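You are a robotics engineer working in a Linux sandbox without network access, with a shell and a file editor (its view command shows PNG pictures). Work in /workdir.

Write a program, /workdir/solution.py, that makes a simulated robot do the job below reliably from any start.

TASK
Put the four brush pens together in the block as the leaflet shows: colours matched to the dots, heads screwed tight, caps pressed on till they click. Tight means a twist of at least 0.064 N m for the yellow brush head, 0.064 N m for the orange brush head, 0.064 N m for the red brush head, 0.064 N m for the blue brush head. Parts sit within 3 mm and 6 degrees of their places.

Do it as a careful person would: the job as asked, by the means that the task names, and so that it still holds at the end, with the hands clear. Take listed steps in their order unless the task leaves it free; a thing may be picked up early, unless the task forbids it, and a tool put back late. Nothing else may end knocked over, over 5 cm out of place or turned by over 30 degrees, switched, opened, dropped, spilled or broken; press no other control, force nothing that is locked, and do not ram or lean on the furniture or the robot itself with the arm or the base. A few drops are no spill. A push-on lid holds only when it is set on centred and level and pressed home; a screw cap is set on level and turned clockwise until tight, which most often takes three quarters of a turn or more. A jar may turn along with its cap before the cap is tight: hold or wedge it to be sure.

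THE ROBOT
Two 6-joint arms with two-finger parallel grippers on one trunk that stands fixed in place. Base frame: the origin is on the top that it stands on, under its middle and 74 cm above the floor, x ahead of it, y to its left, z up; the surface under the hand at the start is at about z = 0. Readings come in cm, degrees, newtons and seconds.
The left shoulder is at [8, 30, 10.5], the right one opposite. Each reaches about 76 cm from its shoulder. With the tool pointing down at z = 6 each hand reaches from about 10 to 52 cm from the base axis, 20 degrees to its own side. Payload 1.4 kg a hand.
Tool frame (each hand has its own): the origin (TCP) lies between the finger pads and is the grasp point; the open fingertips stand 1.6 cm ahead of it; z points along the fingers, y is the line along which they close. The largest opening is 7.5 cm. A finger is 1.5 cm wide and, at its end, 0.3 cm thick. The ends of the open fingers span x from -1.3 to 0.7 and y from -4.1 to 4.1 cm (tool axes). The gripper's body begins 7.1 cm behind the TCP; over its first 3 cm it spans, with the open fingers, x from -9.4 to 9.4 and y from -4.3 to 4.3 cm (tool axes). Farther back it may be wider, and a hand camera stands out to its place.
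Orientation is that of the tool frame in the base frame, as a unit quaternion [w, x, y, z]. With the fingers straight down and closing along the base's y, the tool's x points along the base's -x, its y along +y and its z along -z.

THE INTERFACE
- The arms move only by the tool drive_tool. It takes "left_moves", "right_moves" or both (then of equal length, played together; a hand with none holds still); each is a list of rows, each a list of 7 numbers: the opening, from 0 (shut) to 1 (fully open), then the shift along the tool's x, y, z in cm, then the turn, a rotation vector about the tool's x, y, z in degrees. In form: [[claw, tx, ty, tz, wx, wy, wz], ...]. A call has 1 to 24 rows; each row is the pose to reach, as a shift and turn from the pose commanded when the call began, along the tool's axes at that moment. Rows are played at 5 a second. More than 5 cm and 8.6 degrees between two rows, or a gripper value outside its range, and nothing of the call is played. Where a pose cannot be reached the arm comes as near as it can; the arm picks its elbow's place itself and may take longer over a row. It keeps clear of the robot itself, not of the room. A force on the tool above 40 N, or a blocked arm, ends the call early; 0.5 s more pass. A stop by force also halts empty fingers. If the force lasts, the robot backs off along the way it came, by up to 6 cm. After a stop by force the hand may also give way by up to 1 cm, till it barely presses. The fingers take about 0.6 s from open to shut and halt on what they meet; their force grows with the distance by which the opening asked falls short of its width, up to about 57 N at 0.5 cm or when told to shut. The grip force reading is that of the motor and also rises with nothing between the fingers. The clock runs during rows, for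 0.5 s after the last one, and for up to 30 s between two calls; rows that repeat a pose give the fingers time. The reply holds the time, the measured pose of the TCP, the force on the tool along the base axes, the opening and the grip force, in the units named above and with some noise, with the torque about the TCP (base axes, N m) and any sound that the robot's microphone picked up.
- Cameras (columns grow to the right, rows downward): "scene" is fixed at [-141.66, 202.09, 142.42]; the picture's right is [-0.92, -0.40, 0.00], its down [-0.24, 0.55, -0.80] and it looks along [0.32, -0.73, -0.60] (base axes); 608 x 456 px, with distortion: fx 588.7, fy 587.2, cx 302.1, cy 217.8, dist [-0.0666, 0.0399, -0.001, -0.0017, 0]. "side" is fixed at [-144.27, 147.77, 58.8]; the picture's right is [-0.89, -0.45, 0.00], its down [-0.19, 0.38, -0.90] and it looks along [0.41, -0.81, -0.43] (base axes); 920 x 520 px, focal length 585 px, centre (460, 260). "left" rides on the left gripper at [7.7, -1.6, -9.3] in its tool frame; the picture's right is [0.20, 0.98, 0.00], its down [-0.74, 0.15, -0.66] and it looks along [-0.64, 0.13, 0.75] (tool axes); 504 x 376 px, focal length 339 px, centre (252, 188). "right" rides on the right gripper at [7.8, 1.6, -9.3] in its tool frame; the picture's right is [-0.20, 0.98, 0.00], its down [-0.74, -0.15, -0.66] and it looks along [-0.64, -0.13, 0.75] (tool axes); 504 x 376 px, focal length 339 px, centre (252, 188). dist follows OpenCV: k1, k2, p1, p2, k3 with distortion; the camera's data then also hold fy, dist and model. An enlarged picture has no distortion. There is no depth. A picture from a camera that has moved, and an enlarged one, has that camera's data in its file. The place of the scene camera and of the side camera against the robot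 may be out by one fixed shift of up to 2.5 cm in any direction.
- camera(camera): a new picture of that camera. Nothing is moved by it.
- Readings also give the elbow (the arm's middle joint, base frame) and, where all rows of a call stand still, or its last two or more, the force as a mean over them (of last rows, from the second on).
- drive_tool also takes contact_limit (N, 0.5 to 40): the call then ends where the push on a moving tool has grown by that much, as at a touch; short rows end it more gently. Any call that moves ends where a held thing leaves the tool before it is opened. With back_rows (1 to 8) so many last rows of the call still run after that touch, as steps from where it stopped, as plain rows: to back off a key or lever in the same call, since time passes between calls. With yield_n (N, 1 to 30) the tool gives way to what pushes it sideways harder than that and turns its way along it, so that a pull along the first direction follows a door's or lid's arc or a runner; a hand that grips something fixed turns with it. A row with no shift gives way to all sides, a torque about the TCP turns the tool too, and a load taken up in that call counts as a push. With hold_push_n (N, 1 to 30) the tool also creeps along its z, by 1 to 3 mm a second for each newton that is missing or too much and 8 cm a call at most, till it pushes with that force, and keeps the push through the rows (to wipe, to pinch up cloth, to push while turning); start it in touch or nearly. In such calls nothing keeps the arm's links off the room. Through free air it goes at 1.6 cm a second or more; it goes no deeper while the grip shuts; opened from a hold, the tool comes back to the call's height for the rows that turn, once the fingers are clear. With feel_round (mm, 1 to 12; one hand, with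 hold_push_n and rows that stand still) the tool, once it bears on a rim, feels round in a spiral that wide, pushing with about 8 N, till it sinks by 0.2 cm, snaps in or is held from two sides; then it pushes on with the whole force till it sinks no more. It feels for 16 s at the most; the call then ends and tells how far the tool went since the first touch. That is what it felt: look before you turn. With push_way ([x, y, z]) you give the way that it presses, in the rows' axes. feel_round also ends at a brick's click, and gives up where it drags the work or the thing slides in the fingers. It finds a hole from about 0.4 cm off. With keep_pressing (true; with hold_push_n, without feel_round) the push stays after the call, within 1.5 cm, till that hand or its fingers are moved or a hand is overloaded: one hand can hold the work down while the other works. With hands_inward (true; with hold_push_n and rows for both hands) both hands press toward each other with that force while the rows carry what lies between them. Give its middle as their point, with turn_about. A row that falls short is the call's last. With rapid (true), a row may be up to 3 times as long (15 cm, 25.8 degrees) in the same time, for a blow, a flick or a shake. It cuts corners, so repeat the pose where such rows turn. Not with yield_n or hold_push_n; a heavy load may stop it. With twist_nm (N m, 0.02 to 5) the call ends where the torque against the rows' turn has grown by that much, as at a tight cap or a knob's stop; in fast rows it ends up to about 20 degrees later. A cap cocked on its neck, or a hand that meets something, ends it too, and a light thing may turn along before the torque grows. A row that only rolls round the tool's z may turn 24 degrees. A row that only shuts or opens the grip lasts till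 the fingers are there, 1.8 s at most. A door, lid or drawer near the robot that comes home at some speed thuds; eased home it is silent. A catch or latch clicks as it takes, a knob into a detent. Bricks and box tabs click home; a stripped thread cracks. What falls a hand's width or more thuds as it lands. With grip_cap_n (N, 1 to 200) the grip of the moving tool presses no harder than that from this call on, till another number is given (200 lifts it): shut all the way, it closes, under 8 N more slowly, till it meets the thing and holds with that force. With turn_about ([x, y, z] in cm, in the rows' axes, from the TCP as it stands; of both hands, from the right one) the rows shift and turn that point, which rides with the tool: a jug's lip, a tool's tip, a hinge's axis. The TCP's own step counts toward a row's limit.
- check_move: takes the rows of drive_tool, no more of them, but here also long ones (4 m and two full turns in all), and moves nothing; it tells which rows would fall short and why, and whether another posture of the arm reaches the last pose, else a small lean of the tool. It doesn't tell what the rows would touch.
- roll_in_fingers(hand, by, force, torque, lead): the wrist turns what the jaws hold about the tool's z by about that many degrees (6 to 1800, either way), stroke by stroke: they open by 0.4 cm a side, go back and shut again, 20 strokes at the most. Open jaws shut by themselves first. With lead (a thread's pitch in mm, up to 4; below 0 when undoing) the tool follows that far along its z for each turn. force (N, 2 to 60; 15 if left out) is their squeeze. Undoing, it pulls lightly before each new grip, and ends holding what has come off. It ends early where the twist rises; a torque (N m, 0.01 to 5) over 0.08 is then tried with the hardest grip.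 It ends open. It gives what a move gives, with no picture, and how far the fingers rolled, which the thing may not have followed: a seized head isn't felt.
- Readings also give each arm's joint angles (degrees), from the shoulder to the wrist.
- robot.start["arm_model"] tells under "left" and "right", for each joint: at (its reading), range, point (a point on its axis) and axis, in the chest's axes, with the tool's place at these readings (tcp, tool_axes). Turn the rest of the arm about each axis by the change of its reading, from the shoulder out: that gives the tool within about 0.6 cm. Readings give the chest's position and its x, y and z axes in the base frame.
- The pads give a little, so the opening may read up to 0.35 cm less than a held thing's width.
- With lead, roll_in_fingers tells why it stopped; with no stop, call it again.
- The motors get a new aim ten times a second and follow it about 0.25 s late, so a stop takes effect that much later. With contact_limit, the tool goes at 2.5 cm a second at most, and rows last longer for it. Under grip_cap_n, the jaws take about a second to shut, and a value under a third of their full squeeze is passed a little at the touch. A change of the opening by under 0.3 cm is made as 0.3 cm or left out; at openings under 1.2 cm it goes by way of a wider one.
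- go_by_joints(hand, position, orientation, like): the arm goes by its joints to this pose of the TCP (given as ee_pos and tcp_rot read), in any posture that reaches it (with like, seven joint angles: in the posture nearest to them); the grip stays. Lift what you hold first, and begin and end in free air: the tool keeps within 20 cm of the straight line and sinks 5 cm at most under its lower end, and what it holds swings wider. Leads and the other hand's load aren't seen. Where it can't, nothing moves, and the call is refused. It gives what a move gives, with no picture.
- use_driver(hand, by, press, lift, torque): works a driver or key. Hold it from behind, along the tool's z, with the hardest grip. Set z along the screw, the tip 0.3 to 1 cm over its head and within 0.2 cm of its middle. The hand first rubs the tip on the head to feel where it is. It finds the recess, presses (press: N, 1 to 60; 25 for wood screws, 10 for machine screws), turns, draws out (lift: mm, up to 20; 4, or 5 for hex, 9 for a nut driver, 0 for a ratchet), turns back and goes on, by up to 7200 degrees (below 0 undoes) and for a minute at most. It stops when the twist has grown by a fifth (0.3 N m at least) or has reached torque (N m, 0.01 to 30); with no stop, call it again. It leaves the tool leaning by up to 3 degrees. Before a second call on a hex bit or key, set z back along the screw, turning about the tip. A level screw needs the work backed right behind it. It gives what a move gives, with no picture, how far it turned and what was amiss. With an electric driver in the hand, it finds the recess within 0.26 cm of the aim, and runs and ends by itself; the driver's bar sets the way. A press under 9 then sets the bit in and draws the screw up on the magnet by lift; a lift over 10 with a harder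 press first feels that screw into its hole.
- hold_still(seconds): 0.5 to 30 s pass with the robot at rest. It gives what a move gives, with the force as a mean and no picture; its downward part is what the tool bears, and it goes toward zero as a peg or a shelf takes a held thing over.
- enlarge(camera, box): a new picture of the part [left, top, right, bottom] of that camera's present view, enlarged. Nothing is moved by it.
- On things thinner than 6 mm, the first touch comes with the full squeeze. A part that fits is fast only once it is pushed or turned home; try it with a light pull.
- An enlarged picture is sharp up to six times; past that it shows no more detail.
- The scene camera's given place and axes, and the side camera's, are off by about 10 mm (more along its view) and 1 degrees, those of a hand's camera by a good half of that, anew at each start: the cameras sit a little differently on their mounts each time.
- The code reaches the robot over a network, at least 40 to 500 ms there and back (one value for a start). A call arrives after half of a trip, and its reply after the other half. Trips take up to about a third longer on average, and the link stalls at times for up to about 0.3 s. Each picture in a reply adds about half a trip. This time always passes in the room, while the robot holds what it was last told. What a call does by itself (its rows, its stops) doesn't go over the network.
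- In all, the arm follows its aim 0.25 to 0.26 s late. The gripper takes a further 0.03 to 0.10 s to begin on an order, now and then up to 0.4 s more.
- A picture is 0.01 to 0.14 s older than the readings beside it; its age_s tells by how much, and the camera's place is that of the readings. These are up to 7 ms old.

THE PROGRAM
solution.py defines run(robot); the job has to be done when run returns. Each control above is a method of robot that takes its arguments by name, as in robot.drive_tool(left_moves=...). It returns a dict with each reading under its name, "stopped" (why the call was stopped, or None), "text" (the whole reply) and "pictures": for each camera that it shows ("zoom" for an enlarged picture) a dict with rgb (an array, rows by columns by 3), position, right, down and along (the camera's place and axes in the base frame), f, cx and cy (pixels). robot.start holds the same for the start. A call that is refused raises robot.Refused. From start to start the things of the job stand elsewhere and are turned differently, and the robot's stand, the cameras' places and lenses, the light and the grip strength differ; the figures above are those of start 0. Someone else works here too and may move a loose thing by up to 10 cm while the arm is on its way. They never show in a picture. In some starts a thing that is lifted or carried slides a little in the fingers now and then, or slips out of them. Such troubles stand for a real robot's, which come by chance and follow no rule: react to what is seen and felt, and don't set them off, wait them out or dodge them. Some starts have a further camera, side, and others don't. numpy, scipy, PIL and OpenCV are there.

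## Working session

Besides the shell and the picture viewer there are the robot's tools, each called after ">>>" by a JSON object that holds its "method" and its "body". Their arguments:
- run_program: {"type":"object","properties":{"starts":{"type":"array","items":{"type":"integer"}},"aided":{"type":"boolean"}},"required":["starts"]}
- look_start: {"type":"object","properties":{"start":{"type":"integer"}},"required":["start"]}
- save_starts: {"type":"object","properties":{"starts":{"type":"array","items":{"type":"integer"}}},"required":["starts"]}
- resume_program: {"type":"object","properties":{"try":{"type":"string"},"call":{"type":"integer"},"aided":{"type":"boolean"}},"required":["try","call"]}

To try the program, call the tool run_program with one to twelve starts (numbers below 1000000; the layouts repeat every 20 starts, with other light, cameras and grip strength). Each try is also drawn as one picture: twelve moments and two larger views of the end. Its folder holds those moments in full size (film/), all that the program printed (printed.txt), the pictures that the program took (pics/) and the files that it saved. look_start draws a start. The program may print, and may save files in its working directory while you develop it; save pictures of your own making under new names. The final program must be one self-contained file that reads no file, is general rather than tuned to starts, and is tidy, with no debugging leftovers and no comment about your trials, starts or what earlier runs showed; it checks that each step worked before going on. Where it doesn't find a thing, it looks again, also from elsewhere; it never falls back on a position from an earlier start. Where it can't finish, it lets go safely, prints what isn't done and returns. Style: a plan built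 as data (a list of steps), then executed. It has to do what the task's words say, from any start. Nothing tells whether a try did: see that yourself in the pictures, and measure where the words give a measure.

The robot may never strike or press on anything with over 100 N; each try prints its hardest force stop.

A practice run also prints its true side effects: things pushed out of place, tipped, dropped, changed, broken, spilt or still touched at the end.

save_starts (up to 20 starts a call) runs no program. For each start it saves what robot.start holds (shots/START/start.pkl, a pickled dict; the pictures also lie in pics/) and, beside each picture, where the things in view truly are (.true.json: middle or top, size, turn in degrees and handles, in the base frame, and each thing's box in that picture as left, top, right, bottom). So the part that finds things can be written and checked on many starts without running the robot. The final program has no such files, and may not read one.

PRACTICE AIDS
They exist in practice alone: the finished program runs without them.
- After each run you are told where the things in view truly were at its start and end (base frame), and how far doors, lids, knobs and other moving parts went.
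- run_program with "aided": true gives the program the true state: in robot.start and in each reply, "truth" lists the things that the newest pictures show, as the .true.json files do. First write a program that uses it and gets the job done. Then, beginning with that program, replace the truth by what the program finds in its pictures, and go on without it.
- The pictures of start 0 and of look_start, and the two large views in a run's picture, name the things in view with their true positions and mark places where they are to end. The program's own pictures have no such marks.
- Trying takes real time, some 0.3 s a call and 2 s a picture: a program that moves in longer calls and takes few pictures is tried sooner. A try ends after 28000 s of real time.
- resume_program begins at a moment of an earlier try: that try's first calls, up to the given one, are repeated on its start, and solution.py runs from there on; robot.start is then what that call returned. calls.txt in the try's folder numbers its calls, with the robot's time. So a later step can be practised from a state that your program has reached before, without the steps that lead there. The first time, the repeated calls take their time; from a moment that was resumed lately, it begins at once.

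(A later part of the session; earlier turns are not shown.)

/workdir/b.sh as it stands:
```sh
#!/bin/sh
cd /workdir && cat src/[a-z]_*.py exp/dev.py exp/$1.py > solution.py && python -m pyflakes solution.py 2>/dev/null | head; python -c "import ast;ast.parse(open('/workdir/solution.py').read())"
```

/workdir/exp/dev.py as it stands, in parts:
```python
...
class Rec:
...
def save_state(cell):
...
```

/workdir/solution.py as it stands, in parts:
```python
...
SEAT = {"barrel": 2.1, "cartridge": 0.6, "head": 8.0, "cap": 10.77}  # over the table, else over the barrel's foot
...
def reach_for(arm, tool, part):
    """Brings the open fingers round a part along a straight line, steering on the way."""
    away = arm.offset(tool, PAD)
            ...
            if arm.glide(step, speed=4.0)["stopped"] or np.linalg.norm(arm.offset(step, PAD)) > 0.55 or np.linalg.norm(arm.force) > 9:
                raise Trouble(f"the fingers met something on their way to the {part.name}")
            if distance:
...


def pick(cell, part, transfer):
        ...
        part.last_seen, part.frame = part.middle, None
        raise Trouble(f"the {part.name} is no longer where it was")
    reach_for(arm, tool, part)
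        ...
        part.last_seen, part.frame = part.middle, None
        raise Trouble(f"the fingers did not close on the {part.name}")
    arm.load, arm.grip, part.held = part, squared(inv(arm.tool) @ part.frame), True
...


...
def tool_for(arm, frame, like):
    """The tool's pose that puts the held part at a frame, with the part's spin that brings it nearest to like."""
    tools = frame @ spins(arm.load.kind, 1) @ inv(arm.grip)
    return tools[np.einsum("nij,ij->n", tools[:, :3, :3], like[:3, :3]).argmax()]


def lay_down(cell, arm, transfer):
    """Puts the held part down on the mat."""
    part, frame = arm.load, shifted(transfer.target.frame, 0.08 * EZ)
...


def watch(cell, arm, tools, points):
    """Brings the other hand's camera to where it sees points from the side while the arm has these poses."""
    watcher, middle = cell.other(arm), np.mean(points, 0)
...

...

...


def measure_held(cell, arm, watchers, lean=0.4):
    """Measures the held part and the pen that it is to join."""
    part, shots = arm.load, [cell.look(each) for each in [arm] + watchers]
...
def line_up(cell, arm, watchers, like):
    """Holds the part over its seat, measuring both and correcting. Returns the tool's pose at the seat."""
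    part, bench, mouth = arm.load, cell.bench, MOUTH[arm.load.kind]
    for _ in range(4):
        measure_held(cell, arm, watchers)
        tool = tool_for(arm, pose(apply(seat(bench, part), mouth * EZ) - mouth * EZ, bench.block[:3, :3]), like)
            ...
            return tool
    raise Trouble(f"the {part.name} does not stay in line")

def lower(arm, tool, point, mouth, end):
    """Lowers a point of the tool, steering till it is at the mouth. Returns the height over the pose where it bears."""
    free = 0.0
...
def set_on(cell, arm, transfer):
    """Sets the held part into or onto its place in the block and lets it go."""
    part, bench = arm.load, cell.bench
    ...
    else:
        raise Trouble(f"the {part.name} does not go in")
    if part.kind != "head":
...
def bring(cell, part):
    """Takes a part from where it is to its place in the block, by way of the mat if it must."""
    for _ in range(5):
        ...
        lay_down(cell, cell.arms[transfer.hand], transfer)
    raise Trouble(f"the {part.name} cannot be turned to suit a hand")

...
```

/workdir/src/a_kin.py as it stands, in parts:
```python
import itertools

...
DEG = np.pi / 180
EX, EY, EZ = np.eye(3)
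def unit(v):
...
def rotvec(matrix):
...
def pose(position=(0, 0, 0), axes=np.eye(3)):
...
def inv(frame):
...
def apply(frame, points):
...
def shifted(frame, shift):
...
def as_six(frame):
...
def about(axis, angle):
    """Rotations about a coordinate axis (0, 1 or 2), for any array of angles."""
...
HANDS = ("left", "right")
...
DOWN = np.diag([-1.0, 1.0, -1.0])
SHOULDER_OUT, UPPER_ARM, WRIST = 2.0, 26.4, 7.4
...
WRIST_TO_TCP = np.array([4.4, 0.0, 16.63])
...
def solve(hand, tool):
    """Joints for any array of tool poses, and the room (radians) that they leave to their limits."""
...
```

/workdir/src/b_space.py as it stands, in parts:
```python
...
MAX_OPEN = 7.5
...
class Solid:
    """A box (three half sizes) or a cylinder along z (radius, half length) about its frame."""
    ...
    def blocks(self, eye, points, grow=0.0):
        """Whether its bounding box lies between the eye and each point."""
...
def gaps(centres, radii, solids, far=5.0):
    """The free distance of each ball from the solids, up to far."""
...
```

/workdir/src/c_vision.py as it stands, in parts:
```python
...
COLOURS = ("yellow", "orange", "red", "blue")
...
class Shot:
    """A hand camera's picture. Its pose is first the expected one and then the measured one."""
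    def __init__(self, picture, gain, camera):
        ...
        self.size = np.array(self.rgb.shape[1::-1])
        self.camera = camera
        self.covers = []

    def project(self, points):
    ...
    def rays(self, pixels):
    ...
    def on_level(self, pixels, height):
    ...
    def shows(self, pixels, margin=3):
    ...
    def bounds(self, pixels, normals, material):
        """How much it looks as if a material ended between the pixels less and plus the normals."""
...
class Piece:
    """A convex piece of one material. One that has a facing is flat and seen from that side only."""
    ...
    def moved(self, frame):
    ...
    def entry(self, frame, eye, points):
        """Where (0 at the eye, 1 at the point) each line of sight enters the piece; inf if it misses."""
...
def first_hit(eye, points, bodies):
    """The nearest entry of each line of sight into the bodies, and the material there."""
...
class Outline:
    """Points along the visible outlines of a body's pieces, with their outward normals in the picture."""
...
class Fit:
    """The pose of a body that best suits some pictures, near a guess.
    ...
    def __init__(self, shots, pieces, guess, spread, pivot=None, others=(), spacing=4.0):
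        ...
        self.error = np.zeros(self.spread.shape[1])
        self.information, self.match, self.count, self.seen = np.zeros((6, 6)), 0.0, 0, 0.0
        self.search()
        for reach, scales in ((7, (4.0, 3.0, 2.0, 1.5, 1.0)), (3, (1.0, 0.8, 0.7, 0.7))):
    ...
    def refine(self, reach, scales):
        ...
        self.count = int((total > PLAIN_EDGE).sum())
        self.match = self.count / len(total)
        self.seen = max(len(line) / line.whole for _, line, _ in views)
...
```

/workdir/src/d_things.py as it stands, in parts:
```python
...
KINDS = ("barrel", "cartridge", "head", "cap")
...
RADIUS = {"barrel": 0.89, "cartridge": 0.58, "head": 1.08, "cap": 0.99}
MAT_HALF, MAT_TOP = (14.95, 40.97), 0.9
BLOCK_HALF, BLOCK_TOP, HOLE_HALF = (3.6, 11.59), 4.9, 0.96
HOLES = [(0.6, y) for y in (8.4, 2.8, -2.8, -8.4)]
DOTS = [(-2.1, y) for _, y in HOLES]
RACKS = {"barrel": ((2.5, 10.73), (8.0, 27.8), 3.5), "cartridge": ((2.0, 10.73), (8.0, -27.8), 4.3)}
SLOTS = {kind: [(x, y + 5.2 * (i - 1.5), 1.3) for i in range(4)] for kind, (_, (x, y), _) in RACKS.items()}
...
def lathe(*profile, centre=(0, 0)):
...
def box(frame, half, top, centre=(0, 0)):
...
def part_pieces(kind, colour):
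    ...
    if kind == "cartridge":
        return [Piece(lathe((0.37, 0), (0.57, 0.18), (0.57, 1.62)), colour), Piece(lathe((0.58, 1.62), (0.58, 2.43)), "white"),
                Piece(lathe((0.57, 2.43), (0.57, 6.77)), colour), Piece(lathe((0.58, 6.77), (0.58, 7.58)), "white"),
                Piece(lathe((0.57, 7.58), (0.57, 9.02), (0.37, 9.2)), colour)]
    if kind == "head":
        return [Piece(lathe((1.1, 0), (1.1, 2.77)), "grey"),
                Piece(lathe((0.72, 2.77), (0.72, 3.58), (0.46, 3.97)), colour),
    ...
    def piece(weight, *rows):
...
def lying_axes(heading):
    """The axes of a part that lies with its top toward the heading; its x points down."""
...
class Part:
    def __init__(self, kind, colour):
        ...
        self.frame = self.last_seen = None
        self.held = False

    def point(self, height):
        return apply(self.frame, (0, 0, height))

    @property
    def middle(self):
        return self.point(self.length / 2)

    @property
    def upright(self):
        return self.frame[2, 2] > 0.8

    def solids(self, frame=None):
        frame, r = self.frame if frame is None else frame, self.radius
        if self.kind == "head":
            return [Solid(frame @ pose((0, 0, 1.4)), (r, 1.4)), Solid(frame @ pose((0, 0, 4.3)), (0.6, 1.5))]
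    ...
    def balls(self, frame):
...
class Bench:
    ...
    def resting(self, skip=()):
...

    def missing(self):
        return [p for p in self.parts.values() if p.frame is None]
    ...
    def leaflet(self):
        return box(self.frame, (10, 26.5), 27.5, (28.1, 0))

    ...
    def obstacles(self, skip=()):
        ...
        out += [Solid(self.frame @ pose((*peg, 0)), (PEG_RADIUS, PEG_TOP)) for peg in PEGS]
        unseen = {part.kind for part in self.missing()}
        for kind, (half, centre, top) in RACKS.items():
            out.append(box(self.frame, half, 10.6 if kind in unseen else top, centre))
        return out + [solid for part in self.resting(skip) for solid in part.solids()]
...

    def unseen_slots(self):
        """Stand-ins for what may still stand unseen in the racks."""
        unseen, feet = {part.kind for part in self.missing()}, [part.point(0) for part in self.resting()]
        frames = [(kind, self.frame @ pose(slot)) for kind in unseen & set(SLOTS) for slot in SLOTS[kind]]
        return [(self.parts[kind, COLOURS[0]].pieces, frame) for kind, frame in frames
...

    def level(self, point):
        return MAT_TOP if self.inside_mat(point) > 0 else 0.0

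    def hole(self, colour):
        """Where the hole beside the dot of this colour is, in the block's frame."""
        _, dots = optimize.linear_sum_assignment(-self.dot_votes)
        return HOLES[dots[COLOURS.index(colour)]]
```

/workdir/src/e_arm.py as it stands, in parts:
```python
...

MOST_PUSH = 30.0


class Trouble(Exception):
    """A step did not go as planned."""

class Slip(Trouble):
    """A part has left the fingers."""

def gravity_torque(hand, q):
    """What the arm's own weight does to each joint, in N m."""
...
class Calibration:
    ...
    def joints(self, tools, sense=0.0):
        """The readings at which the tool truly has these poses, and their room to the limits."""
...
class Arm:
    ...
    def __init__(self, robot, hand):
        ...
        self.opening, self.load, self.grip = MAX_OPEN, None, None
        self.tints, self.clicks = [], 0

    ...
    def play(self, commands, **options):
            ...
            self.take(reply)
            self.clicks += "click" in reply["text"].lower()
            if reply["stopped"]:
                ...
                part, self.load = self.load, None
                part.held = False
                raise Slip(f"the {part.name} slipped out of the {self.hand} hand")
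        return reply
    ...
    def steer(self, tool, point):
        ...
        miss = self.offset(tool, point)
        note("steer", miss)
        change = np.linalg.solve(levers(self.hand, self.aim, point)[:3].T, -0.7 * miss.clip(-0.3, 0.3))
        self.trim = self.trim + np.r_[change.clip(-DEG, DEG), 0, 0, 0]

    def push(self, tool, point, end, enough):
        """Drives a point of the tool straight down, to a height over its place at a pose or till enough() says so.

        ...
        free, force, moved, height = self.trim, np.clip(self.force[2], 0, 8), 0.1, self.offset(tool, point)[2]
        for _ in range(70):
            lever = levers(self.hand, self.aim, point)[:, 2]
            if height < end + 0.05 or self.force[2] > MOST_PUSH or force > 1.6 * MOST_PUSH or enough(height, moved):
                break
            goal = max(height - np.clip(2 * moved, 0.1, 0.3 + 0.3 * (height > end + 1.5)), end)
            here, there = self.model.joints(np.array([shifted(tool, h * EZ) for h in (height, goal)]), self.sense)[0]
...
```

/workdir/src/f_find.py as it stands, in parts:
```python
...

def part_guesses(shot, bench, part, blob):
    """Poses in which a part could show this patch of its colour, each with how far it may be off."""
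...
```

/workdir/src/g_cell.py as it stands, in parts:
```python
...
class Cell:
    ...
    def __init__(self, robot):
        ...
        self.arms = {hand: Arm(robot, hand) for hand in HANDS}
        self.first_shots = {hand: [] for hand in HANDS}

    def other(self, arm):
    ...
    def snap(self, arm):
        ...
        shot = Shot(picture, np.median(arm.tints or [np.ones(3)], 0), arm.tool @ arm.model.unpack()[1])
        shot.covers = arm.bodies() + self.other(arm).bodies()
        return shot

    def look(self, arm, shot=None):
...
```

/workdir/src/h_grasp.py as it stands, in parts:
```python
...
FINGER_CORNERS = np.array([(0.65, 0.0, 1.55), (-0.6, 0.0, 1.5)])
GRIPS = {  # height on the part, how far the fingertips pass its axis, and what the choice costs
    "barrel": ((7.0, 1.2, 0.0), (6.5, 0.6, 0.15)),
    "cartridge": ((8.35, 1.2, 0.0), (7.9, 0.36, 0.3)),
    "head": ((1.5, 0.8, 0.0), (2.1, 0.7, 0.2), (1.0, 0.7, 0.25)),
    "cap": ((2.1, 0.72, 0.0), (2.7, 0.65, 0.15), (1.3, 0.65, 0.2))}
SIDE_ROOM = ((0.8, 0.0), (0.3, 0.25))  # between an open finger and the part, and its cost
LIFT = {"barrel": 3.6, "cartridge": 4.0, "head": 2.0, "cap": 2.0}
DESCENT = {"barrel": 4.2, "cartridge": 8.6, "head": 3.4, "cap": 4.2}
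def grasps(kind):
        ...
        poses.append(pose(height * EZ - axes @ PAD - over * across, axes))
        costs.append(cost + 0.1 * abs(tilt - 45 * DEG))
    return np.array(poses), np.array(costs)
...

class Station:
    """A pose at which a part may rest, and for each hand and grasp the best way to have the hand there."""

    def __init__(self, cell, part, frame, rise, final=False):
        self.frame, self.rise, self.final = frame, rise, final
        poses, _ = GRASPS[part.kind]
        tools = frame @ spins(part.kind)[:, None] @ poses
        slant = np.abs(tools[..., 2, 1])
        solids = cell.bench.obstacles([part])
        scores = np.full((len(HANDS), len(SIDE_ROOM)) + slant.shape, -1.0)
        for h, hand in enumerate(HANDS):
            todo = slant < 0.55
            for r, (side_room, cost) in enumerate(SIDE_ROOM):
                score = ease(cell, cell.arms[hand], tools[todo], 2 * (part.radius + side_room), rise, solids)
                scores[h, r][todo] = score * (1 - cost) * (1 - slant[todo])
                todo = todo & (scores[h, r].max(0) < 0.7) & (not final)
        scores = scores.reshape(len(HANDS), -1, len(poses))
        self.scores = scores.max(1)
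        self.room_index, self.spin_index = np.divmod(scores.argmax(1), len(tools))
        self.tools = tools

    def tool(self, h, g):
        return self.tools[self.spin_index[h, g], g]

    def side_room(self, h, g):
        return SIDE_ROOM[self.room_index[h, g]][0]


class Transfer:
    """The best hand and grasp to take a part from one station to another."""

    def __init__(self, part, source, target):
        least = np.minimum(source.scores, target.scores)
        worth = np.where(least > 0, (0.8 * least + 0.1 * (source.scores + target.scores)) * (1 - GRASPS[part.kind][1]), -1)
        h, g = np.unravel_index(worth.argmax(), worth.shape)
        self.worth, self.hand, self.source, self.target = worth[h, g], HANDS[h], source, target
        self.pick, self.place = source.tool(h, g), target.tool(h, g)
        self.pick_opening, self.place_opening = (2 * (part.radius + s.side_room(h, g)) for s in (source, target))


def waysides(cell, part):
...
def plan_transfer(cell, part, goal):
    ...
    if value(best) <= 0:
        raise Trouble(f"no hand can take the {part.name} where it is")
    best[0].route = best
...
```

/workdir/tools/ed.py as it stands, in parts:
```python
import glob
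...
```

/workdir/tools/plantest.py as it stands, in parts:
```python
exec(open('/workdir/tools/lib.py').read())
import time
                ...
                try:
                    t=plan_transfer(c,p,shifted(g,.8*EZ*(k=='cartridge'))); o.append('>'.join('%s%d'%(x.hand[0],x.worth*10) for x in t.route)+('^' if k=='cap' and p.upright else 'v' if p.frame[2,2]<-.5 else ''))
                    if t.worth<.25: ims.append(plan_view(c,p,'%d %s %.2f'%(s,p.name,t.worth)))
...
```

View /workdir/view/a.png

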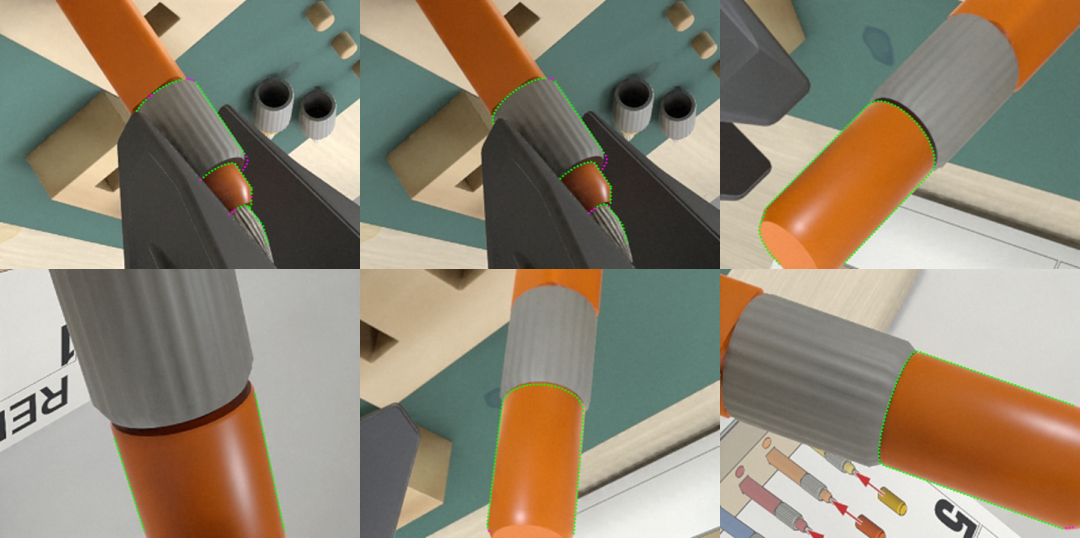

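```bash
cd /workdir && cp -r src /tmp/src_old && cat > /tmp/e.py <<'E'
import sys; sys.path.insert(0,'/workdir/tools')
from ed import *
# ---- things
sub('d','Piece(lathe((1.1, 0), (1.1, 2.77)), "grey")','Piece(lathe((1.1, 0), (1.1, 2.52), (0.92, 2.79)), "grey")')
sub('d','''        self.held = False

    def point''','''        self.held = self.mounted = self.done = False
        self.sureness = 0.0  # that its ends are not mistaken for each other
        self.troubles = 0

    def lose(self):
        self.last_seen = self.last_seen if self.frame is None else self.middle
        self.frame, self.held, self.mounted, self.sureness = None, False, False, 0.0

    def point''')
sub('d','''        return box(self.frame, (10, 26.5), 27.5, (28.1, 0))''',
'''        return Solid(self.frame @ pose(16.7 * EX, about(1, 27 * DEG)) @ pose((5, 0, 14)), (5, 32, 17))''')
sub('d','''    def missing(self):''','''    def loose(self):
        return [p for p in self.resting() if not p.mounted]

    def missing(self):''')
between('d','    def level(self, point):','    def hole(','''    def level(self, point):
        """The height of what a thing would rest on at this place."""
        tops = [(box(self.frame, half, 99, centre), top) for half, centre, top in RACKS.values()]
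        tops += [(box(self.block, BLOCK_HALF, 99), BLOCK_TOP), (box(self.frame, MAT_HALF, 99), MAT_TOP)]
        return next((top for column, top in tops if column.distance(point) < 0), 0.0)

    def in_rack(self, part):
        return part.frame is not None and any(
            np.linalg.norm(apply(self.frame, slot) - part.point(0)) < 0.5 for slot in SLOTS.get(part.kind, ()))

    def pen(self, part):
        """The parts that a part's pen has before it."""
        return [self.parts[kind, part.colour] for kind in KINDS[:KINDS.index(part.kind)]]

    def seat(self, part):
        """The pose that a part has in the finished pen."""
        barrel, foot = self.parts["barrel", part.colour], self.block @ pose((*self.hole(part.colour), HOLE_FLOOR))
        return (barrel.frame if barrel.mounted and part is not barrel else foot) @ pose(SEAT[part.kind] * EZ)

    def off_seat(self, part):
        """How far a part's foot is from its seat, sideways and upward, and how much it leans."""
        off = inv(self.seat(part)) @ part.frame
        return np.linalg.norm(off[:2, 3]), off[2, 3], np.arccos(np.clip(off[2, 2], -1, 1))

    def on_pen(self, part):
        aside, over, lean = self.off_seat(part)
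        return aside < 0.5 and -0.6 < over < ENTERED[part.kind] and lean < 15 * DEG

''')
sub('d','BLOCK_HALF, BLOCK_TOP, HOLE_HALF = (3.6, 11.59), 4.9, 0.96','BLOCK_HALF, BLOCK_TOP, HOLE_HALF, HOLE_FLOOR = (3.6, 11.59), 4.9, 0.96, 2.1')
sub('d','MAT_HALF, MAT_TOP =','''SEAT = {"barrel": 0.0, "cartridge": 0.6, "head": 8.0, "cap": 10.8}  # over the barrel's foot
MOUTH = {"barrel": 2.8, "cartridge": 8.0, "head": 1.8, "cap": 3.05}  # over the seat, where a part meets its pen
ENTERED = {"barrel": 2.5, "cartridge": 7.88, "head": 1.0, "cap": 1.0}  # over the seat, where it is surely in
MAT_HALF, MAT_TOP =''')
sub('d','''        return [Piece(lathe((0.37, 0), (0.57, 0.18), (0.57, 1.62)), colour), Piece(lathe((0.58, 1.62), (0.58, 2.43)), "white"),
                Piece(lathe((0.57, 2.43), (0.57, 6.77)), colour), Piece(lathe((0.58, 6.77), (0.58, 7.58)), "white"),''',
'''        return [Piece(lathe((0.37, 0), (0.57, 0.18), (0.57, 1.62)), colour),
                Piece(lathe((0.58, 1.62), (0.58, 2.43)), "white"),
                Piece(lathe((0.57, 2.43), (0.57, 6.77)), colour),
                Piece(lathe((0.58, 6.77), (0.58, 7.58)), "white"),''')
sub('d','''    def solids(self, frame=None):
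        frame, r = self.frame if frame is None else frame, self.radius
''','''    @property
    def end_for_end(self):
        return pose(self.length * EZ, about(1, np.pi))

    def solids(self):
        frame, r = self.frame, self.radius
''')
sub('d','return self.frame[2, 2] > 0.8','return abs(self.frame[2, 2]) > 0.8')
# ---- arm
sub('e','self.tints, self.clicks = [], 0','self.tints, self.clicks, self.tries = [], 0, 0')
sub('e','self.clicks += "click" in reply["text"].lower()','''self.clicks += any(line.startswith("heard") and ("snap" in line or "click" in line)
                               for line in reply["text"].lower().splitlines())''')
sub('e','''                part.held = False
                raise Slip''','''                part.lose()
                raise Trouble''')
between('e','class Slip(Trouble)','def gravity_torque','')
sub('e','MOST_PUSH = 30.0\n\n\n','')
sub('e','def push(self, tool, point, end, enough):','def push(self, tool, point, end, most, till_click=False):')
sub('e','to a height over its place at a pose or till enough() says so.','to a height over its place at a pose or to the most force.')
sub('e','''        for _ in range(70):
''','''        clicks = self.clicks if till_click else np.inf
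        for _ in range(70):
''')
sub('e','self.force[2] > MOST_PUSH or force > 1.6 * MOST_PUSH or enough(height, moved):','self.force[2] > most or force > 1.6 * most or self.clicks > clicks:')
sub('e','0.3 + 0.3 * (height > end + 1.5)','0.3 + 0.5 * (height > end + 1.5)')
# ---- find
between('f','def part_guesses',None,'''def resting_point(shot, bench, pixel, height):
    """The point seen at a pixel that lies a height over what is under it."""
    levels = sorted({BLOCK_TOP, MAT_TOP, 0.0} | {top for _, _, top in RACKS.values()}, reverse=True)
    points = [shot.on_level(pixel, level + height) for level in levels]
    return [point for level, point in zip(levels, points) if bench.level(point) == level] or points[-2:-1]


def part_guesses(shot, bench, part, blob):
    """Poses in which a part could show this patch of its colour, with how far each may be off and its odds."""
    centre, painted, eye = blob.mean(0), PAINTED_AT[part.kind], shot.camera[:3, 3]

    def on_axis(frame):
        axis = apply(frame, np.linspace(1, part.length, 12)[:, None] * EZ)
        return np.linalg.norm(np.cross(axis - eye, unit(shot.rays(centre))), axis=1).min() < 1.2

    def promise(frame):
        line = Outline(shot, part.pieces, frame)
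        return shot.bounds(line.pixels + line.normals / 2, 2.5 * line.normals, line.material).sum() / (len(line) + 10)

    for frame in filter(on_axis, [bench.frame @ pose(slot) for slot in SLOTS.get(part.kind, ())]):
        yield frame, part.spread(frame, (0.1, 0.1, 0.02), 0.6), 1.0
    if np.isfinite(first_hit(eye, shot.on_level(centre[None], 0.0), bench.unseen_slots())[0][0]):
        return
    if part.last_seen is not None and all(lower.mounted for lower in bench.pen(part)):
        heights = np.arange(0, ENTERED[part.kind], 1.0)
        for frame in filter(on_axis, bench.seat(part) @ pose(heights[:, None] * EZ)):
            yield frame, part.spread(frame, (0.08, 0.08, 0.4), 1.0), 1.1
    for point in resting_point(shot, bench, centre, painted):
        standing = pose(point - painted * EZ)
        yield standing, part.spread(standing, (0.3, 0.3, 0.05), (1, 1, 25)), 0.95
    for point in resting_point(shot, bench, centre, part.radius):
        lying = max(pose(point, lying_axes(np.arange(0, 360, 15) * DEG)) @ pose(-painted * EZ), key=promise)
        yield lying, part.spread(lying, (0.1 * part.length, 0.1 * part.length, 0.05), (10, 5, 2)), 0.95
        if part.last_seen is not None:
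            yield lying, part.spread(lying, 1.0, (15, 25, 20)), 0.8


def recognise(shot, bench):
    """Gives a pose to each part that the picture shows where none was known to be."""
    eye = shot.camera[:3, 3]
    dots = shot.project(apply(bench.block, np.column_stack([DOTS, np.full(len(DOTS), BLOCK_TOP)])))
    for colour, blob in [(colour, blob) for colour in COLOURS for blob in blobs(shot, colour)]:
        spot, ends = shot.on_level(blob.mean(0)[None], 2.0), shot.on_level(blob[::1 + len(blob) // 60], 0.0)
        bodies, paint = bench.bodies(), COLOURS.index(colour)
        if (np.linalg.norm(spot - eye) > 48 or bench.leaflet.blocks(eye, spot, -1.5)[0]
                or np.linalg.norm(dots - blob.mean(0), axis=1).min() < 8
                or (first_hit(eye, ends, bodies)[1] == paint).mean() > 0.4):
            continue
        found = []
        for part in (part for part in bench.missing() + bench.loose() * (len(blob) > 100) if part.colour == colour):
            for guess, spread, odds in part_guesses(shot, bench, part, blob):
                fit = Fit([shot], part.pieces, guess, spread, apply(guess, PAINTED_AT[part.kind] * EZ),
                          bench.bodies([part]), 3.0)
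                covered = (first_hit(eye, ends, [(part.pieces, fit.frame)])[1] == paint).mean()
                if (fit.seen > 0.4 or odds > 1) and fit.count > 20:
                    found.append((fit.match * covered * odds - 0.17 * (part.frame is not None), part, fit))
        score, part, fit = max(found, key=lambda entry: entry[0], default=(0, None, None))
        if score > 0.54:
            note("recognised", part, score, part.frame is not None, apply(fit.frame, part.length / 2 * EZ))
            part.frame, part.sureness = fit.frame, 0.0
            part.last_seen = part.middle
''')
sub('d','''        unseen = {part.kind for part in self.missing()}
        for kind, (half, centre, top) in RACKS.items():
            out.append(box(self.frame, half, 10.6 if kind in unseen else top, centre))''','''        for kind, (half, centre, top) in RACKS.items():
            out.append(box(self.frame, half, 10.6 if kind in self.unseen_kinds() else top, centre))''')
sub('d','''        unseen, feet = {part.kind for part in self.missing()}, [part.point(0) for part in self.resting()]
        frames = [(kind, self.frame @ pose(slot)) for kind in unseen & set(SLOTS) for slot in SLOTS[kind]]''','''        feet = [part.point(0) for part in self.resting()]
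        frames = [(kind, self.frame @ pose(slot)) for kind in self.unseen_kinds() for slot in SLOTS.get(kind, ())]''')
sub('d','''    def unseen_slots(self):''','''    def unseen_kinds(self):
        return sorted({part.kind for part in self.missing() if part.last_seen is None})

    def unseen_slots(self):''')
# ---- cell
sub('g','''        self.first_shots = {hand: [] for hand in HANDS}
''','')
sub('g','''        shot.covers = arm.bodies() + self.other(arm).bodies()
        return shot
''','''        shot.covers, shot.arm = arm.bodies() + self.other(arm).bodies(), arm
        return shot

    def enlarge(self, shot, point, size):
        """A closer picture of a thing of some size, from a camera that has not moved since the shot."""
        pixel = shot.project(point)
        half = shot.size * max(size * shot.f / np.linalg.norm(point - shot.camera[:3, 3]) / shot.size[1], 0.36) / 2
        if half[0] > 0.4 * shot.size[0] or not shot.shows(pixel):
            return shot
        corner = np.clip(pixel - half, 0, shot.size - 2 * half)
        box_ = [int(value) for value in (*corner, *(corner + 2 * half))]
        picture = self.robot.enlarge(camera=shot.arm.hand, box=box_)["pictures"]["zoom"]
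        near = Shot(picture, shot.gain, shot.camera)
        near.covers, near.arm = shot.covers, shot.arm
        return near
''')
sub('c','''        self.camera = camera
        self.covers = []''','''        self.camera, self.gain, self.covers, self.arm = camera, gain, [], None''')
# ---- grasp
between('h','GRIPS = {','SIDE_ROOM =','''GRIPS = {  # height on the part, how far the fingertips pass its axis, and what the choice costs
    "barrel": ((7.0, 1.2, 0.0), (6.5, 0.6, 0.15), (4.6, 0.55, 0.3), (2.0, 0.55, 0.5)),
    "cartridge": ((8.35, 1.2, 0.0), (7.9, 0.36, 0.3), (6.4, 0.36, 0.45), (4.6, 0.36, 0.4)),
    "head": ((1.5, 0.8, 0.0), (2.1, 0.7, 0.2), (1.0, 0.7, 0.25), (1.5, 0.4, 0.45)),
    "cap": ((2.1, 0.72, 0.0), (2.7, 0.65, 0.15), (1.3, 0.65, 0.2), (1.9, 0.4, 0.45))}
BEST_TILT = {"barrel": 30 * DEG, "cartridge": 15 * DEG, "head": 45 * DEG, "cap": 45 * DEG}
''')
sub('h','costs.append(cost + 0.1 * abs(tilt - 45 * DEG))','costs.append(1 - (1 - cost) * (1 - 0.12 * abs(tilt - BEST_TILT[kind])))')
between('h','class Station:',None,'''class Station:
    """A pose at which a part may rest, and for each hand and grasp the best way to have the hand there."""

    def __init__(self, cell, part, frame, final=False, more_solids=()):
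        self.frame, self.final = frame, final
        self.rise = DESCENT[part.kind] if final else LIFT[part.kind] if abs(frame[2, 2]) > 0.8 else 2.0
        self.frames = frame @ spins(part.kind)
        if part.kind == "cartridge" and abs(frame[2, 2]) < 0.8:
            self.frames = np.concatenate([self.frames, self.frames @ part.end_for_end])
        self.tools = tools = self.frames[:, None] @ GRASPS[part.kind][0]
        slant = np.abs(tools[..., 2, 1])
        solids = cell.bench.obstacles([part]) + list(more_solids)
        scores = np.full((len(HANDS), len(SIDE_ROOM)) + slant.shape, -1.0)
        for h, hand in enumerate(HANDS):
            todo = slant < (0.75 if part.kind == "barrel" else 0.55)
            for r, (side_room, cost) in enumerate(SIDE_ROOM):
                score = ease(cell, cell.arms[hand], tools[todo], 2 * (part.radius + side_room), self.rise, solids)
                scores[h, r][todo] = score * (1 - cost) * (1 - slant[todo])
                todo = todo & (scores[h, r].max(0) < 0.7) & (not final)
        scores *= cell.rng.uniform(1 - min(0.12 * part.troubles, 0.4), 1, scores.shape)
        scores = scores.reshape(len(HANDS), -1, tools.shape[1])
        self.scores, self.best = scores.max(1), scores.max()
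        self.room_index, self.spin_index = np.divmod(scores.argmax(1), len(tools))

    def choice(self, h, g):
        """The part's frame, the tool's pose and the fingers' room for a hand and a grasp."""
        spin = self.spin_index[h, g]
        return self.frames[spin], self.tools[spin, g], SIDE_ROOM[self.room_index[h, g]][0]


class Transfer:
    """The best hand and grasp to take a part from one station to another."""

    def __init__(self, part, source, target):
        least, both = np.minimum(source.scores, target.scores), source.scores + target.scores
        worth = np.where(least > 0, (0.8 * least + 0.1 * both) * (1 - GRASPS[part.kind][1]), -1)
        h, g = np.unravel_index(worth.argmax(), worth.shape)
        self.worth, self.hand, self.source, self.target = worth[h, g], HANDS[h], source, target
        self.pick, self.place = source.choice(h, g), target.choice(h, g)


def free_spots(bench, part):
    """Up to three roomy spots on the mat that are handy for both arms."""
    spots = apply(bench.frame, [(x, y, MAT_TOP) for x in (-11, -9, 9) for y in np.arange(-33, 34, 3.0)])
    room = gaps(spots + EZ, 0.0, bench.obstacles([part]), 9.0)
    chosen = []
    for i in np.argsort(np.linalg.norm(spots - (22, 0, 0), axis=1) - 4 * np.minimum(room, 6)):
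        if room[i] > part.length / 2 + 0.8 and all(np.linalg.norm(spots[i] - spot) > 8 for spot in chosen):
            chosen.append(spots[i])
    return chosen[:3]


def lying_frames(part, spot):
    return pose(spot + part.radius * EZ, lying_axes(np.arange(0, 360, 30) * DEG)) @ pose(-part.length / 2 * EZ)


def plan_transfer(cell, part, source, more_solids=()):
    """The first of the fewest comfortable transfers that bring a part to its pen, or None.

    With more_solids, which are yet to come, the way has to lead over the mat.
    """
    goal = shifted(cell.bench.seat(part), (part.kind == "cartridge") * (1.0 if part.upright else 3.0) * EZ)
    target = Station(cell, part, goal, final=True)
    routes, stations = [] if more_solids else [[Transfer(part, source, target)]], []

    def value(route):
        worths = [transfer.worth for transfer in route]
        return min(worths) * 0.55 ** (len(route) - 1) * (1 + 0.03 * np.mean(worths))

    for spot in free_spots(cell.bench, part):
        if max(map(value, routes), default=0) > 0.3:
            break
        stations += [Station(cell, part, frame, more_solids=more_solids) for frame in lying_frames(part, spot)]
        first = [t for t in (Transfer(part, source, station) for station in stations) if t.worth > 0]
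        last = [t for t in (Transfer(part, station, target) for station in stations) if t.worth > 0]
        routes += [[a, b] if a.target is b.source else [a, Transfer(part, a.target, b.source), b]
                   for a in first for b in last]
    routes = [route for route in routes if value(route) > 0]
    note("plan", part, source.best, [(t.hand, round(t.worth, 2)) for t in max(routes, key=value, default=[])])
    return max(routes, key=value)[0] if routes else None
''')
E
python /tmp/e.py
cat > src/i_measure.py <<'E'


# ------------------------------------------------------------ measuring parts

SURE = 4.0


def fit_part(cell, shots, part, shift, turn, frame=None):
    frame = part.frame if frame is None else frame
    others = cell.bench.bodies([part]) + [(arm.load.pieces, arm.load.frame) for arm in cell.arms.values()
                                          if arm.load not in (None, part)]
    return Fit(shots, part.pieces, frame, part.spread(frame, shift, turn), apply(frame, part.length / 2 * EZ), others, 3.0)


def roughness(cell, shot, part, frame):
    """How uneven the end looks that should have the bore: a bore does, a flat end does not. None if it is hidden."""
    frame = frame @ part.end_for_end if part.kind == "barrel" else frame
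    face = apply(frame, lathe((0.2, 0), (0.4, 0), (0.55, 0)))
    seen = in_sight(shot, face, cell.bench.bodies([part]), 3)
    if -frame[:3, 2] @ unit(shot.camera[:3, 3] - frame[:3, 3]) < 0.4 or not seen.all():
        return None
    light = ndimage.map_coordinates(cv2.GaussianBlur(shot.rgb.max(2), (0, 0), 1.2), shot.project(face).T[::-1], order=1)
    low, high = np.percentile(light, (8, 92))
    return (high - low) / (high + 0.1)


def is_reversed(cell, shots, part):
    """Weighs, in enlarged pictures, which end of a cap or barrel is which. True if they were mistaken."""
    if part.kind not in ("cap", "barrel") or part.sureness >= SURE:
        return False
    shots = [cell.enlarge(shot, part.middle, part.length + 2.5) for shot in shots]
    for sign, frame in ((1, part.frame), (-1, part.frame @ part.end_for_end)):
        for shot in shots:
            fit = fit_part(cell, [shot], part, 0.06, 1.5, frame)
            rough = roughness(cell, shot, part, fit.frame)
            note("ends", part, sign, fit.quality, fit.count, rough)
            part.sureness += sign * (fit.quality / 0.06 + (0 if rough is None else np.clip(rough / 0.08 - 1.75, -1, 1)))
    note("sureness", part.sureness)
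    mistaken, part.sureness = part.sureness < 0, abs(part.sureness)
    return mistaken


def two_views(cell, part):
    """Near pictures of a loose part from two sides, each yielded while its camera is still in place."""
    axis, middle, sights = part.frame[:3, 2], part.middle, []
    ends = [part.point(t * part.length) + 0.5 * EZ for t in (0.15, 0.85)]
    end_on = part.kind in ("cap", "barrel") and part.sureness < SURE

    def cost(q, sight):
        alike = sum(6 * np.maximum(sight @ earlier - 0.75, 0) / 0.25 for earlier in sights)
        return alike - 4 * end_on * len(sights) * np.minimum(np.abs(sight @ axis), 0.75)

    for elevation in ((55, 90), (25, 65)):
        for distance, targets in (((14, 22), ends), ((14, 34), [middle + 0.5 * EZ])):
            shot = cell.look_at(cell.nearest_first(middle), middle, distance, elevation, cost=cost, skip=[part],
                                must_see=targets)
            if shot is not None:
                sights.append(unit(middle - shot.camera[:3, 3]))
                yield shot
                break


def inspect(cell, part):
    """Measures a loose part and what lies round it; looks for it if it is not where it was."""
    for _ in range(5):
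        if part.frame is None:
            cell.search([part], part.last_seen)
        shots, near = [], []
        for shot in two_views(cell, part):
            shots.append(shot)
            near += closer_if_unsure(cell, [shot], part)
        for shift, turn in ((0.4, (8, 8, 15)), (1.2, 22.0)):
            fit = fit_part(cell, shots, part, shift, turn)
            note("inspect try", part, fit.match, fit.count)
            if fit.count > 30 and fit.match > 0.58 and all(still_there(cell, s, part, fit.frame) for s in shots):
                part.frame = fit.frame
                if is_reversed(cell, near, part) or (part.kind == "cartridge" and part.frame[2, 2] < -0.8):
                    part.frame = part.frame @ part.end_for_end
                note("inspect", part, fit.match, fit.count)
                part.mounted = cell.bench.on_pen(part)
                return check_neighbours(cell, shots[0], part)
        part.lose()
        for shot in shots[::-1]:
            recognise(shot, cell.bench)
    raise Trouble(f"the {part.name} cannot be made out")


def still_there(cell, shot, part, frame=None):
    """False if the picture should show the part at its pose and does not."""
    fit = fit_part(cell, [shot], part, 0.08, 1.5, frame)
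    return fit.seen < 0.25 or fit.match > 0.42


def check_neighbours(cell, shot, part):
    """Notes parts that have come to lie near a measured one."""
    kept = part.frame, part.sureness
    recognise(shot, cell.bench)
    part.frame, part.sureness = kept


def squared(grip):
    """A part's pose in the tool's frame as two flat pads leave it."""
    axis, height = unit(grip[:3, 2] * (1, 0, 1)), apply(inv(grip), PAD)[2]
    return pose(apply(grip, height * EZ) * (1, 0, 1) - height * axis, np.stack([np.cross(EY, axis), EY, axis], 1))


def gauge(cell, arm, shots):
    """Measures how the held part sits in the fingers."""
    part, tool, fits = arm.load, arm.tool, []
    guess = tool @ squared(arm.grip)
    for shift, turn in ((0.3, 6.0), (0.7, 25.0)):
        spread = np.zeros((6, 5))
        spread[:3, :3], spread[3:, 3:] = guess[:3, :3] * (shift, 0.07, shift), guess[:3, :2] * (0.8, turn) * DEG
        fits.append(Fit(shots, part.pieces, guess, spread, apply(tool, PAD), cell.bench.bodies(), 3.0))
    fit = fits[fits[1].quality > fits[0].quality + 0.04]
    note("gauge", part, fit.match, fit.count, fits.index(fit), as_six(inv(guess) @ fit.frame) / np.repeat([1, DEG], 3))
    if fit.match < 0.45 or fit.count < 20:
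        raise Trouble(f"the {part.name} is not seen in the fingers")
    part.frame, arm.grip = fit.frame, inv(tool) @ fit.frame


def fit_pen(cell, shots, parts, lean=0.4):
    """Measures how the parts of one pen, taken together, stand in their hole."""
    if not parts:
        return
    base, guess = parts[0].frame, cell.bench.seat(parts[0])
    pieces = [piece.moved(inv(base) @ part.frame) for part in parts for piece in part.pieces]
    others = cell.bench.bodies(parts) + [(arm.load.pieces, arm.load.frame) for arm in cell.arms.values() if arm.load]
    spread = parts[0].spread(guess, (0.08, 0.08, 0.04), (lean, lean, 0.3))
    fit = Fit(shots, pieces, guess, spread, apply(guess, 1.5 * EZ), others, 3.0)
    note("pen", parts[0], fit.match, fit.count, fit.error * (0.08, 0.08, 0.04, lean, lean, 0.3))
    if fit.match > 0.45:
        for part in parts:
            part.frame = fit.frame @ inv(base) @ part.frame


def measure(cell, part, arms=()):
    """Measures how a part sits on its pen: with these arms' cameras as they stand, else from two sides."""
    bench, pen = cell.bench, cell.bench.pen(part)
    over = max(bench.off_seat(part)[1], 0)
    point = apply(bench.seat(part), (over + max(part.length - 2.5, 1.5)) * EZ)
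    for attempt in range(not arms, 3):
        views = [cell.look(arm) for arm in arms] if not attempt else [
            cell.look_at([arm], point, (13, 26), (5, 40), skip=pen + [part], avoid=cell.other(arm).q[None],
                         cost=lambda q, sight: (attempt - 1) * cell.rng.uniform(0, 3, len(q)))
            for arm in cell.nearest_first(point)]
        shots = [shot for shot in views if shot is not None]
        fit_pen(cell, shots, pen)
        if pen:
            shots = [cell.enlarge(shot, point, 8.0) for shot in shots]
        fits = [fit_part(cell, shots, part, (0.1, 0.1, 0.4), 0.6 if part.kind == "cartridge" else 2.0,
                         bench.seat(part) @ pose(height * EZ)) for height in np.arange(over, -0.5, -0.7)]
        fit = max(fits, key=lambda fit: fit.quality * min(fit.count, 60))
        if fit.match > 0.6 and fit.count > 40:
            part.frame = fit.frame
            note("placed", part, fit.match, fit.count, np.array(bench.off_seat(part)) / (1, 1, DEG))
            part.mounted = bench.on_pen(part)
            if part.mounted:
                return
        note("measure failed", part, fit.match, fit.count)
    part.lose()
    raise Trouble(f"the {part.name} is not on its pen")
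E
cat > /tmp/e.py <<'E'
import sys; sys.path.insert(0,'/workdir/tools')
from ed import *
between('i','def is_reversed','    for sign, frame in ((1, part.frame)','''def closer_if_unsure(cell, shots, part):
    """Enlarged pictures of a cap or barrel whose ends are still to be told apart."""
    unsure = part.kind in ("cap", "barrel") and part.sureness < SURE
    return [cell.enlarge(shot, part.middle, part.length + 3.0) for shot in shots if unsure]


def is_reversed(cell, shots, part):
    """Weighs what the pictures say on which end of a part is which. True if they were mistaken."""
''')
sub('c','''        self.information, self.match, self.count, self.seen = np.zeros((6, 6)), 0.0, 0, 0.0
        self.search()''','''        self.search()''')
sub('c','''            self.information, self.match, self.count, self.seen = np.zeros((6, 6)), 0.0, 0, 0.0
''','''            self.information, self.count = np.zeros((6, 6)), 0
            self.match = self.quality = self.seen = 0.0
''')
sub('c','self.match = self.count / len(total)','self.match, self.quality = self.count / len(total), float(total.sum() / (len(total) + 20))')
E
python /tmp/e.py
cat > src/j_handle.py <<'E'


# --------------------------------------------------------- picking and placing

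SQUEEZE = {"barrel": 25, "cartridge": 20, "head": 25, "cap": 20}
HOVER = 1.2
LOWER_TO = {"barrel": 2.0, "cartridge": 7.3, "head": -0.3, "cap": -0.2}  # over the seat
HIGHEST = {"barrel": 1.5, "cartridge": 4.0, "head": 0.8, "cap": 0.8}  # over the seat, to let go
CRAMPED = 0.22


def reach_for(arm, tool, part):
    """Brings the open fingers round a part along a straight line, steering on the way."""
    away, free = arm.offset(tool, PAD), arm.force
    for distance in (2.6, 1.8, 1.0, 0.5, 0.0):
        if distance < np.linalg.norm(away) - 0.3:
            step = shifted(tool, distance * unit(away))
            stopped, miss = arm.glide(step, speed=4.0)["stopped"], np.linalg.norm(arm.offset(step, PAD))
            if stopped or miss > 0.6 or (miss > 0.25 and np.linalg.norm(arm.force - free) > 8):
                raise Trouble(f"the fingers met something on their way to the {part.name}")
            if distance:
                arm.steer(step, PAD)


def lower(arm, tool, point, mouth, end):
    """Lowers a point of the tool, steering till it is at the mouth. Returns the height over the pose where it bears."""
    free = arm.force[2]
    for height in np.r_[np.arange(mouth + HOVER - 0.3, end + 0.1, -0.3), end]:
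        step = shifted(tool, height * EZ)
        if arm.glide(step, speed=1.6)["stopped"]:
            raise Trouble(f"the {arm.hand} arm was stopped on its way down")
        short = arm.offset(step, point)[2]
        note("lower", height, arm.offset(step, point), arm.force, free)
        if short > 0.35 or (short > 0.12 and arm.force[2] > free + 5):
            break
        if height > mouth + 0.1:
            arm.steer(step, point)
            free = arm.force[2]
    return arm.offset(tool, point)[2]


def pick(cell, part, transfer):
    arm, (frame, tool, side_room) = cell.arms[transfer.hand], transfer.pick
    opening = 2 * (part.radius + side_room)
    cell.approach(arm, tool, opening)
    shot = cell.look(arm)
    if not still_there(cell, shot, part):
        part.lose()
        recognise(shot, cell.bench)
        raise Trouble(f"the {part.name} is no longer where it was")
    reach_for(arm, tool, part)
    arm.set_opening(0.0, SQUEEZE[part.kind])
    note("grip", part, arm.width, arm.force, arm.offset(tool, PAD), np.arccos(-(inv(frame) @ tool)[2, 2]) / DEG)
    if not -0.5 < arm.width - 2 * part.radius < 0.3:
        arm.set_opening(opening)
        part.lose()
        raise Trouble(f"the fingers did not close on the {part.name}")
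    arm.load, arm.grip, arm.tries, part.held = part, squared(inv(arm.tool) @ frame), 0, True
    arm.glide(shifted(tool, transfer.source.rise * EZ), speed=4.0, rest=0)
    cell.back_out(arm)
    return arm


def let_go(cell, arm, side_room):
    part, arm.load = arm.load, None
    part.held, part.mounted = False, cell.bench.on_pen(part)
    arm.set_opening(2 * (part.radius + side_room))
    cell.back_out(arm)


def tool_for(arm, frame, like):
    """The tool's pose that puts the held part at a frame, with the part's spin that brings it nearest to like."""
    tools = frame @ spins(arm.load.kind, 1) @ inv(arm.grip)
    return tools[np.einsum("nij,ij->n", tools[:, :3, :3], like[:3, :3]).argmax()]


def easiest(cell, arm, frames, rise):
    """Of some poses for the held part, the one that suits the present grip best, and the tool's; or None."""
    part = arm.load
    tools = frames[:, None] @ spins(part.kind) @ inv(arm.grip)
    scores = ease(cell, arm, tools, 2 * part.radius + 1.0, rise, cell.bench.obstacles()) * (1 - np.abs(tools[..., 2, 1]))
    best = np.unravel_index((scores * cell.rng.uniform(0.8, 1, scores.shape)).argmax(), scores.shape)
    return (frames[best[0]], tools[best], 0.5) if scores[best] > 0 else None


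def lay_down(cell, arm, frame, like, side_room):
    """Puts the held part down on the mat."""
    frame = shifted(frame, 0.08 * EZ)
    cell.arrive(arm, shifted(tool_for(arm, frame, like), 2.0 * EZ))
    gauge(cell, arm, [cell.look(arm)], must=False)
    tool = tool_for(arm, frame, like)
    tools = pose(np.arange(0, 0.6, 0.1)[:, None] * EZ) @ tool
    fine = ease(cell, arm, tools, 2 * (arm.load.radius + side_room), 0.0, cell.bench.obstacles()) > 0
    if not fine.any():
        raise Trouble(f"the {arm.load.name} has turned in the fingers")
    cell.make_room(arm, arm.model.joints(tools)[0])
    arm.glide(shifted(tool, 1.2 * EZ), speed=4.0, rest=0)
    arm.glide(tools[fine.argmax()], speed=2.0)
    note("laid", arm.load, fine.argmax(), arm.offset(tool, PAD), arm.force)
    let_go(cell, arm, side_room)


def put_aside(cell, arm):
    """Puts the held part on the mat: lying if the grip allows it, else standing."""
    part = arm.load
    spots = np.array(free_spots(cell.bench, part)).reshape(-1, 3)
    standing = pose(spots[:, None], about(2, np.arange(0, 90, 30) * DEG)).reshape(-1, 4, 4)
    for frames in [lying_frames(part, spot) for spot in spots] + [standing] * (len(spots) > 0):
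        place = easiest(cell, arm, frames, 2.0)
        if place is not None:
            return lay_down(cell, arm, *place)
    raise Trouble(f"there is no place to put the {part.name} down")


def fingertip_poses(point, most_tilt):
    """Poses, by spin and tilt, that put the shut fingertips on a level spot; and by tilt the point that touches."""
    tilts = np.arange(0, most_tilt + 1, 5) * DEG
    tips = np.array([(min(0.1 + 3 * tilt, 0.55), 0, 1.55) for tilt in tilts])
    return pose(point) @ spins("cap")[:, None] @ pose(axes=about(1, -tilts) @ DOWN) @ pose(-tips), tips


def roll_free(cell, part, source):
    """Rolls a lying part away from what it lies against, under the shut fingertips. False if that would not help."""
    bench, solids, options = cell.bench, cell.bench.obstacles([part]), []
    top = part.point(1.3 if part.kind == "head" else part.length / 2) + part.radius * EZ
    for way in [] if part.upright else unit(np.cross(EZ, part.frame[:3, 2])) * [[1], [-1]]:
        later = shifted(part.frame, 1.1 * way)
        gain = Station(cell, part, later).best
        if gaps(part.balls(later)[:, :3], 0.0, solids).min() < 0.8 * part.radius or gain < source.best + 0.1:
            continue
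        for arm, behind in itertools.product(cell.arms.values(), (0.3, 0.0)):
            tools, tips = fingertip_poses(top - behind * way, 45)
            scores = np.minimum(*(ease(cell, arm, shifted(tools, d * way), 0.0, 1.5, solids) for d in (0, 2.4)))
            scores = np.minimum(scores, 0.5) * tools[..., 2, 2] ** 4 * (1 + behind) * (1.2 + gain)
            scores /= 1 + 2 * (bench.level(top + 2 * way) != bench.level(top))
            s, t = np.unravel_index(scores.argmax(), scores.shape)
            options.append((scores[s, t], arm, tools[s, t], tips[t], way))
    score, arm, tool, tip, way = max(options, key=lambda option: option[0], default=(0,) * 5)
    note("roll", part, source.best, score, way)
    if score <= 0:
        return False
    arm.set_opening(0.0, 20)
    cell.arrive(arm, shifted(tool, HOVER * EZ))
    touch = lower(arm, tool, tip, 0.0, -0.2)
    arm.glide(shifted(tool, 2.4 * way + (min(touch, 0.1) - 0.2) * EZ), speed=1.5)
    note("rolled", touch, arm.offset(tool, tip), arm.force)
    part.frame = shifted(part.frame, way)
    arm.glide(shifted(tool, 2.4 * way + HOVER * EZ), speed=4.0, rest=0)
    cell.back_out(arm)
    return True


def watch(cell, arm, tools, points):
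    """Brings the other hand's camera to where it sees points from the side while the arm has these poses."""
    watcher, middle = cell.other(arm), np.mean(points, 0)
    own = unit((middle - (tools[0] @ arm.model.mount)[:3, 3]) * (1, 1, 0))
    pen = [part for part in cell.bench.resting() if np.linalg.norm((part.middle - middle)[:2]) < 2]

    def cost(q, sight):
        return 3 * (unit(sight * (1, 1, 0)) @ own) ** 2 + (arm.tries > 1) * cell.rng.uniform(0, 2, len(q))

    for distance, elevation in (((15, 23), (20, 42)), ((15, 34), (0, 55))):
        q = cell.viewpoint(watcher, middle, distance, elevation, cost, points, pen, arm.model.joints(np.array(tools))[0])
        if q is not None and cell.route(watcher, q) is not None:
            cell.travel(watcher, q)
            if watcher.opening < MAX_OPEN:
                watcher.set_opening(MAX_OPEN)
            return [watcher]
    return []


def measure_held(cell, arm, watchers, lean=0.4):
    """Measures the held part and the pen that it is to join."""
    part, shots = arm.load, [cell.look(each) for each in [arm] + watchers]
    fit_pen(cell, shots, cell.bench.pen(part), lean)
    gauge(cell, arm, shots)
    if is_reversed(cell, closer_if_unsure(cell, shots, part), part):
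        arm.grip, part.frame = arm.grip @ part.end_for_end, part.frame @ part.end_for_end
        raise Trouble(f"the {part.name} is held the wrong way up")


def line_up(cell, arm, watchers, like):
    """Holds the part over its seat, measuring both and correcting.

    Returns the tool's pose at the seat, and how far over the seat the fingers can bring the part.
    """
    part, bench, mouth = arm.load, cell.bench, MOUTH[arm.load.kind]
    heights = np.arange(0, HIGHEST[part.kind], 0.1)
    for _ in range(4):
        measure_held(cell, arm, watchers)
        tool = tool_for(arm, pose(apply(bench.seat(part), mouth * EZ) - mouth * EZ, bench.block[:3, :3]), like)
        fine = ease(cell, arm, pose(heights[:, None] * EZ) @ tool, arm.width, 0.0, bench.obstacles()) > 0
        if not fine.any():
            raise Trouble(f"the {part.name} has turned in the fingers")
        over = shifted(tool, (mouth + HOVER) * EZ)
        change = as_six(inv(part.frame) @ over @ arm.grip)
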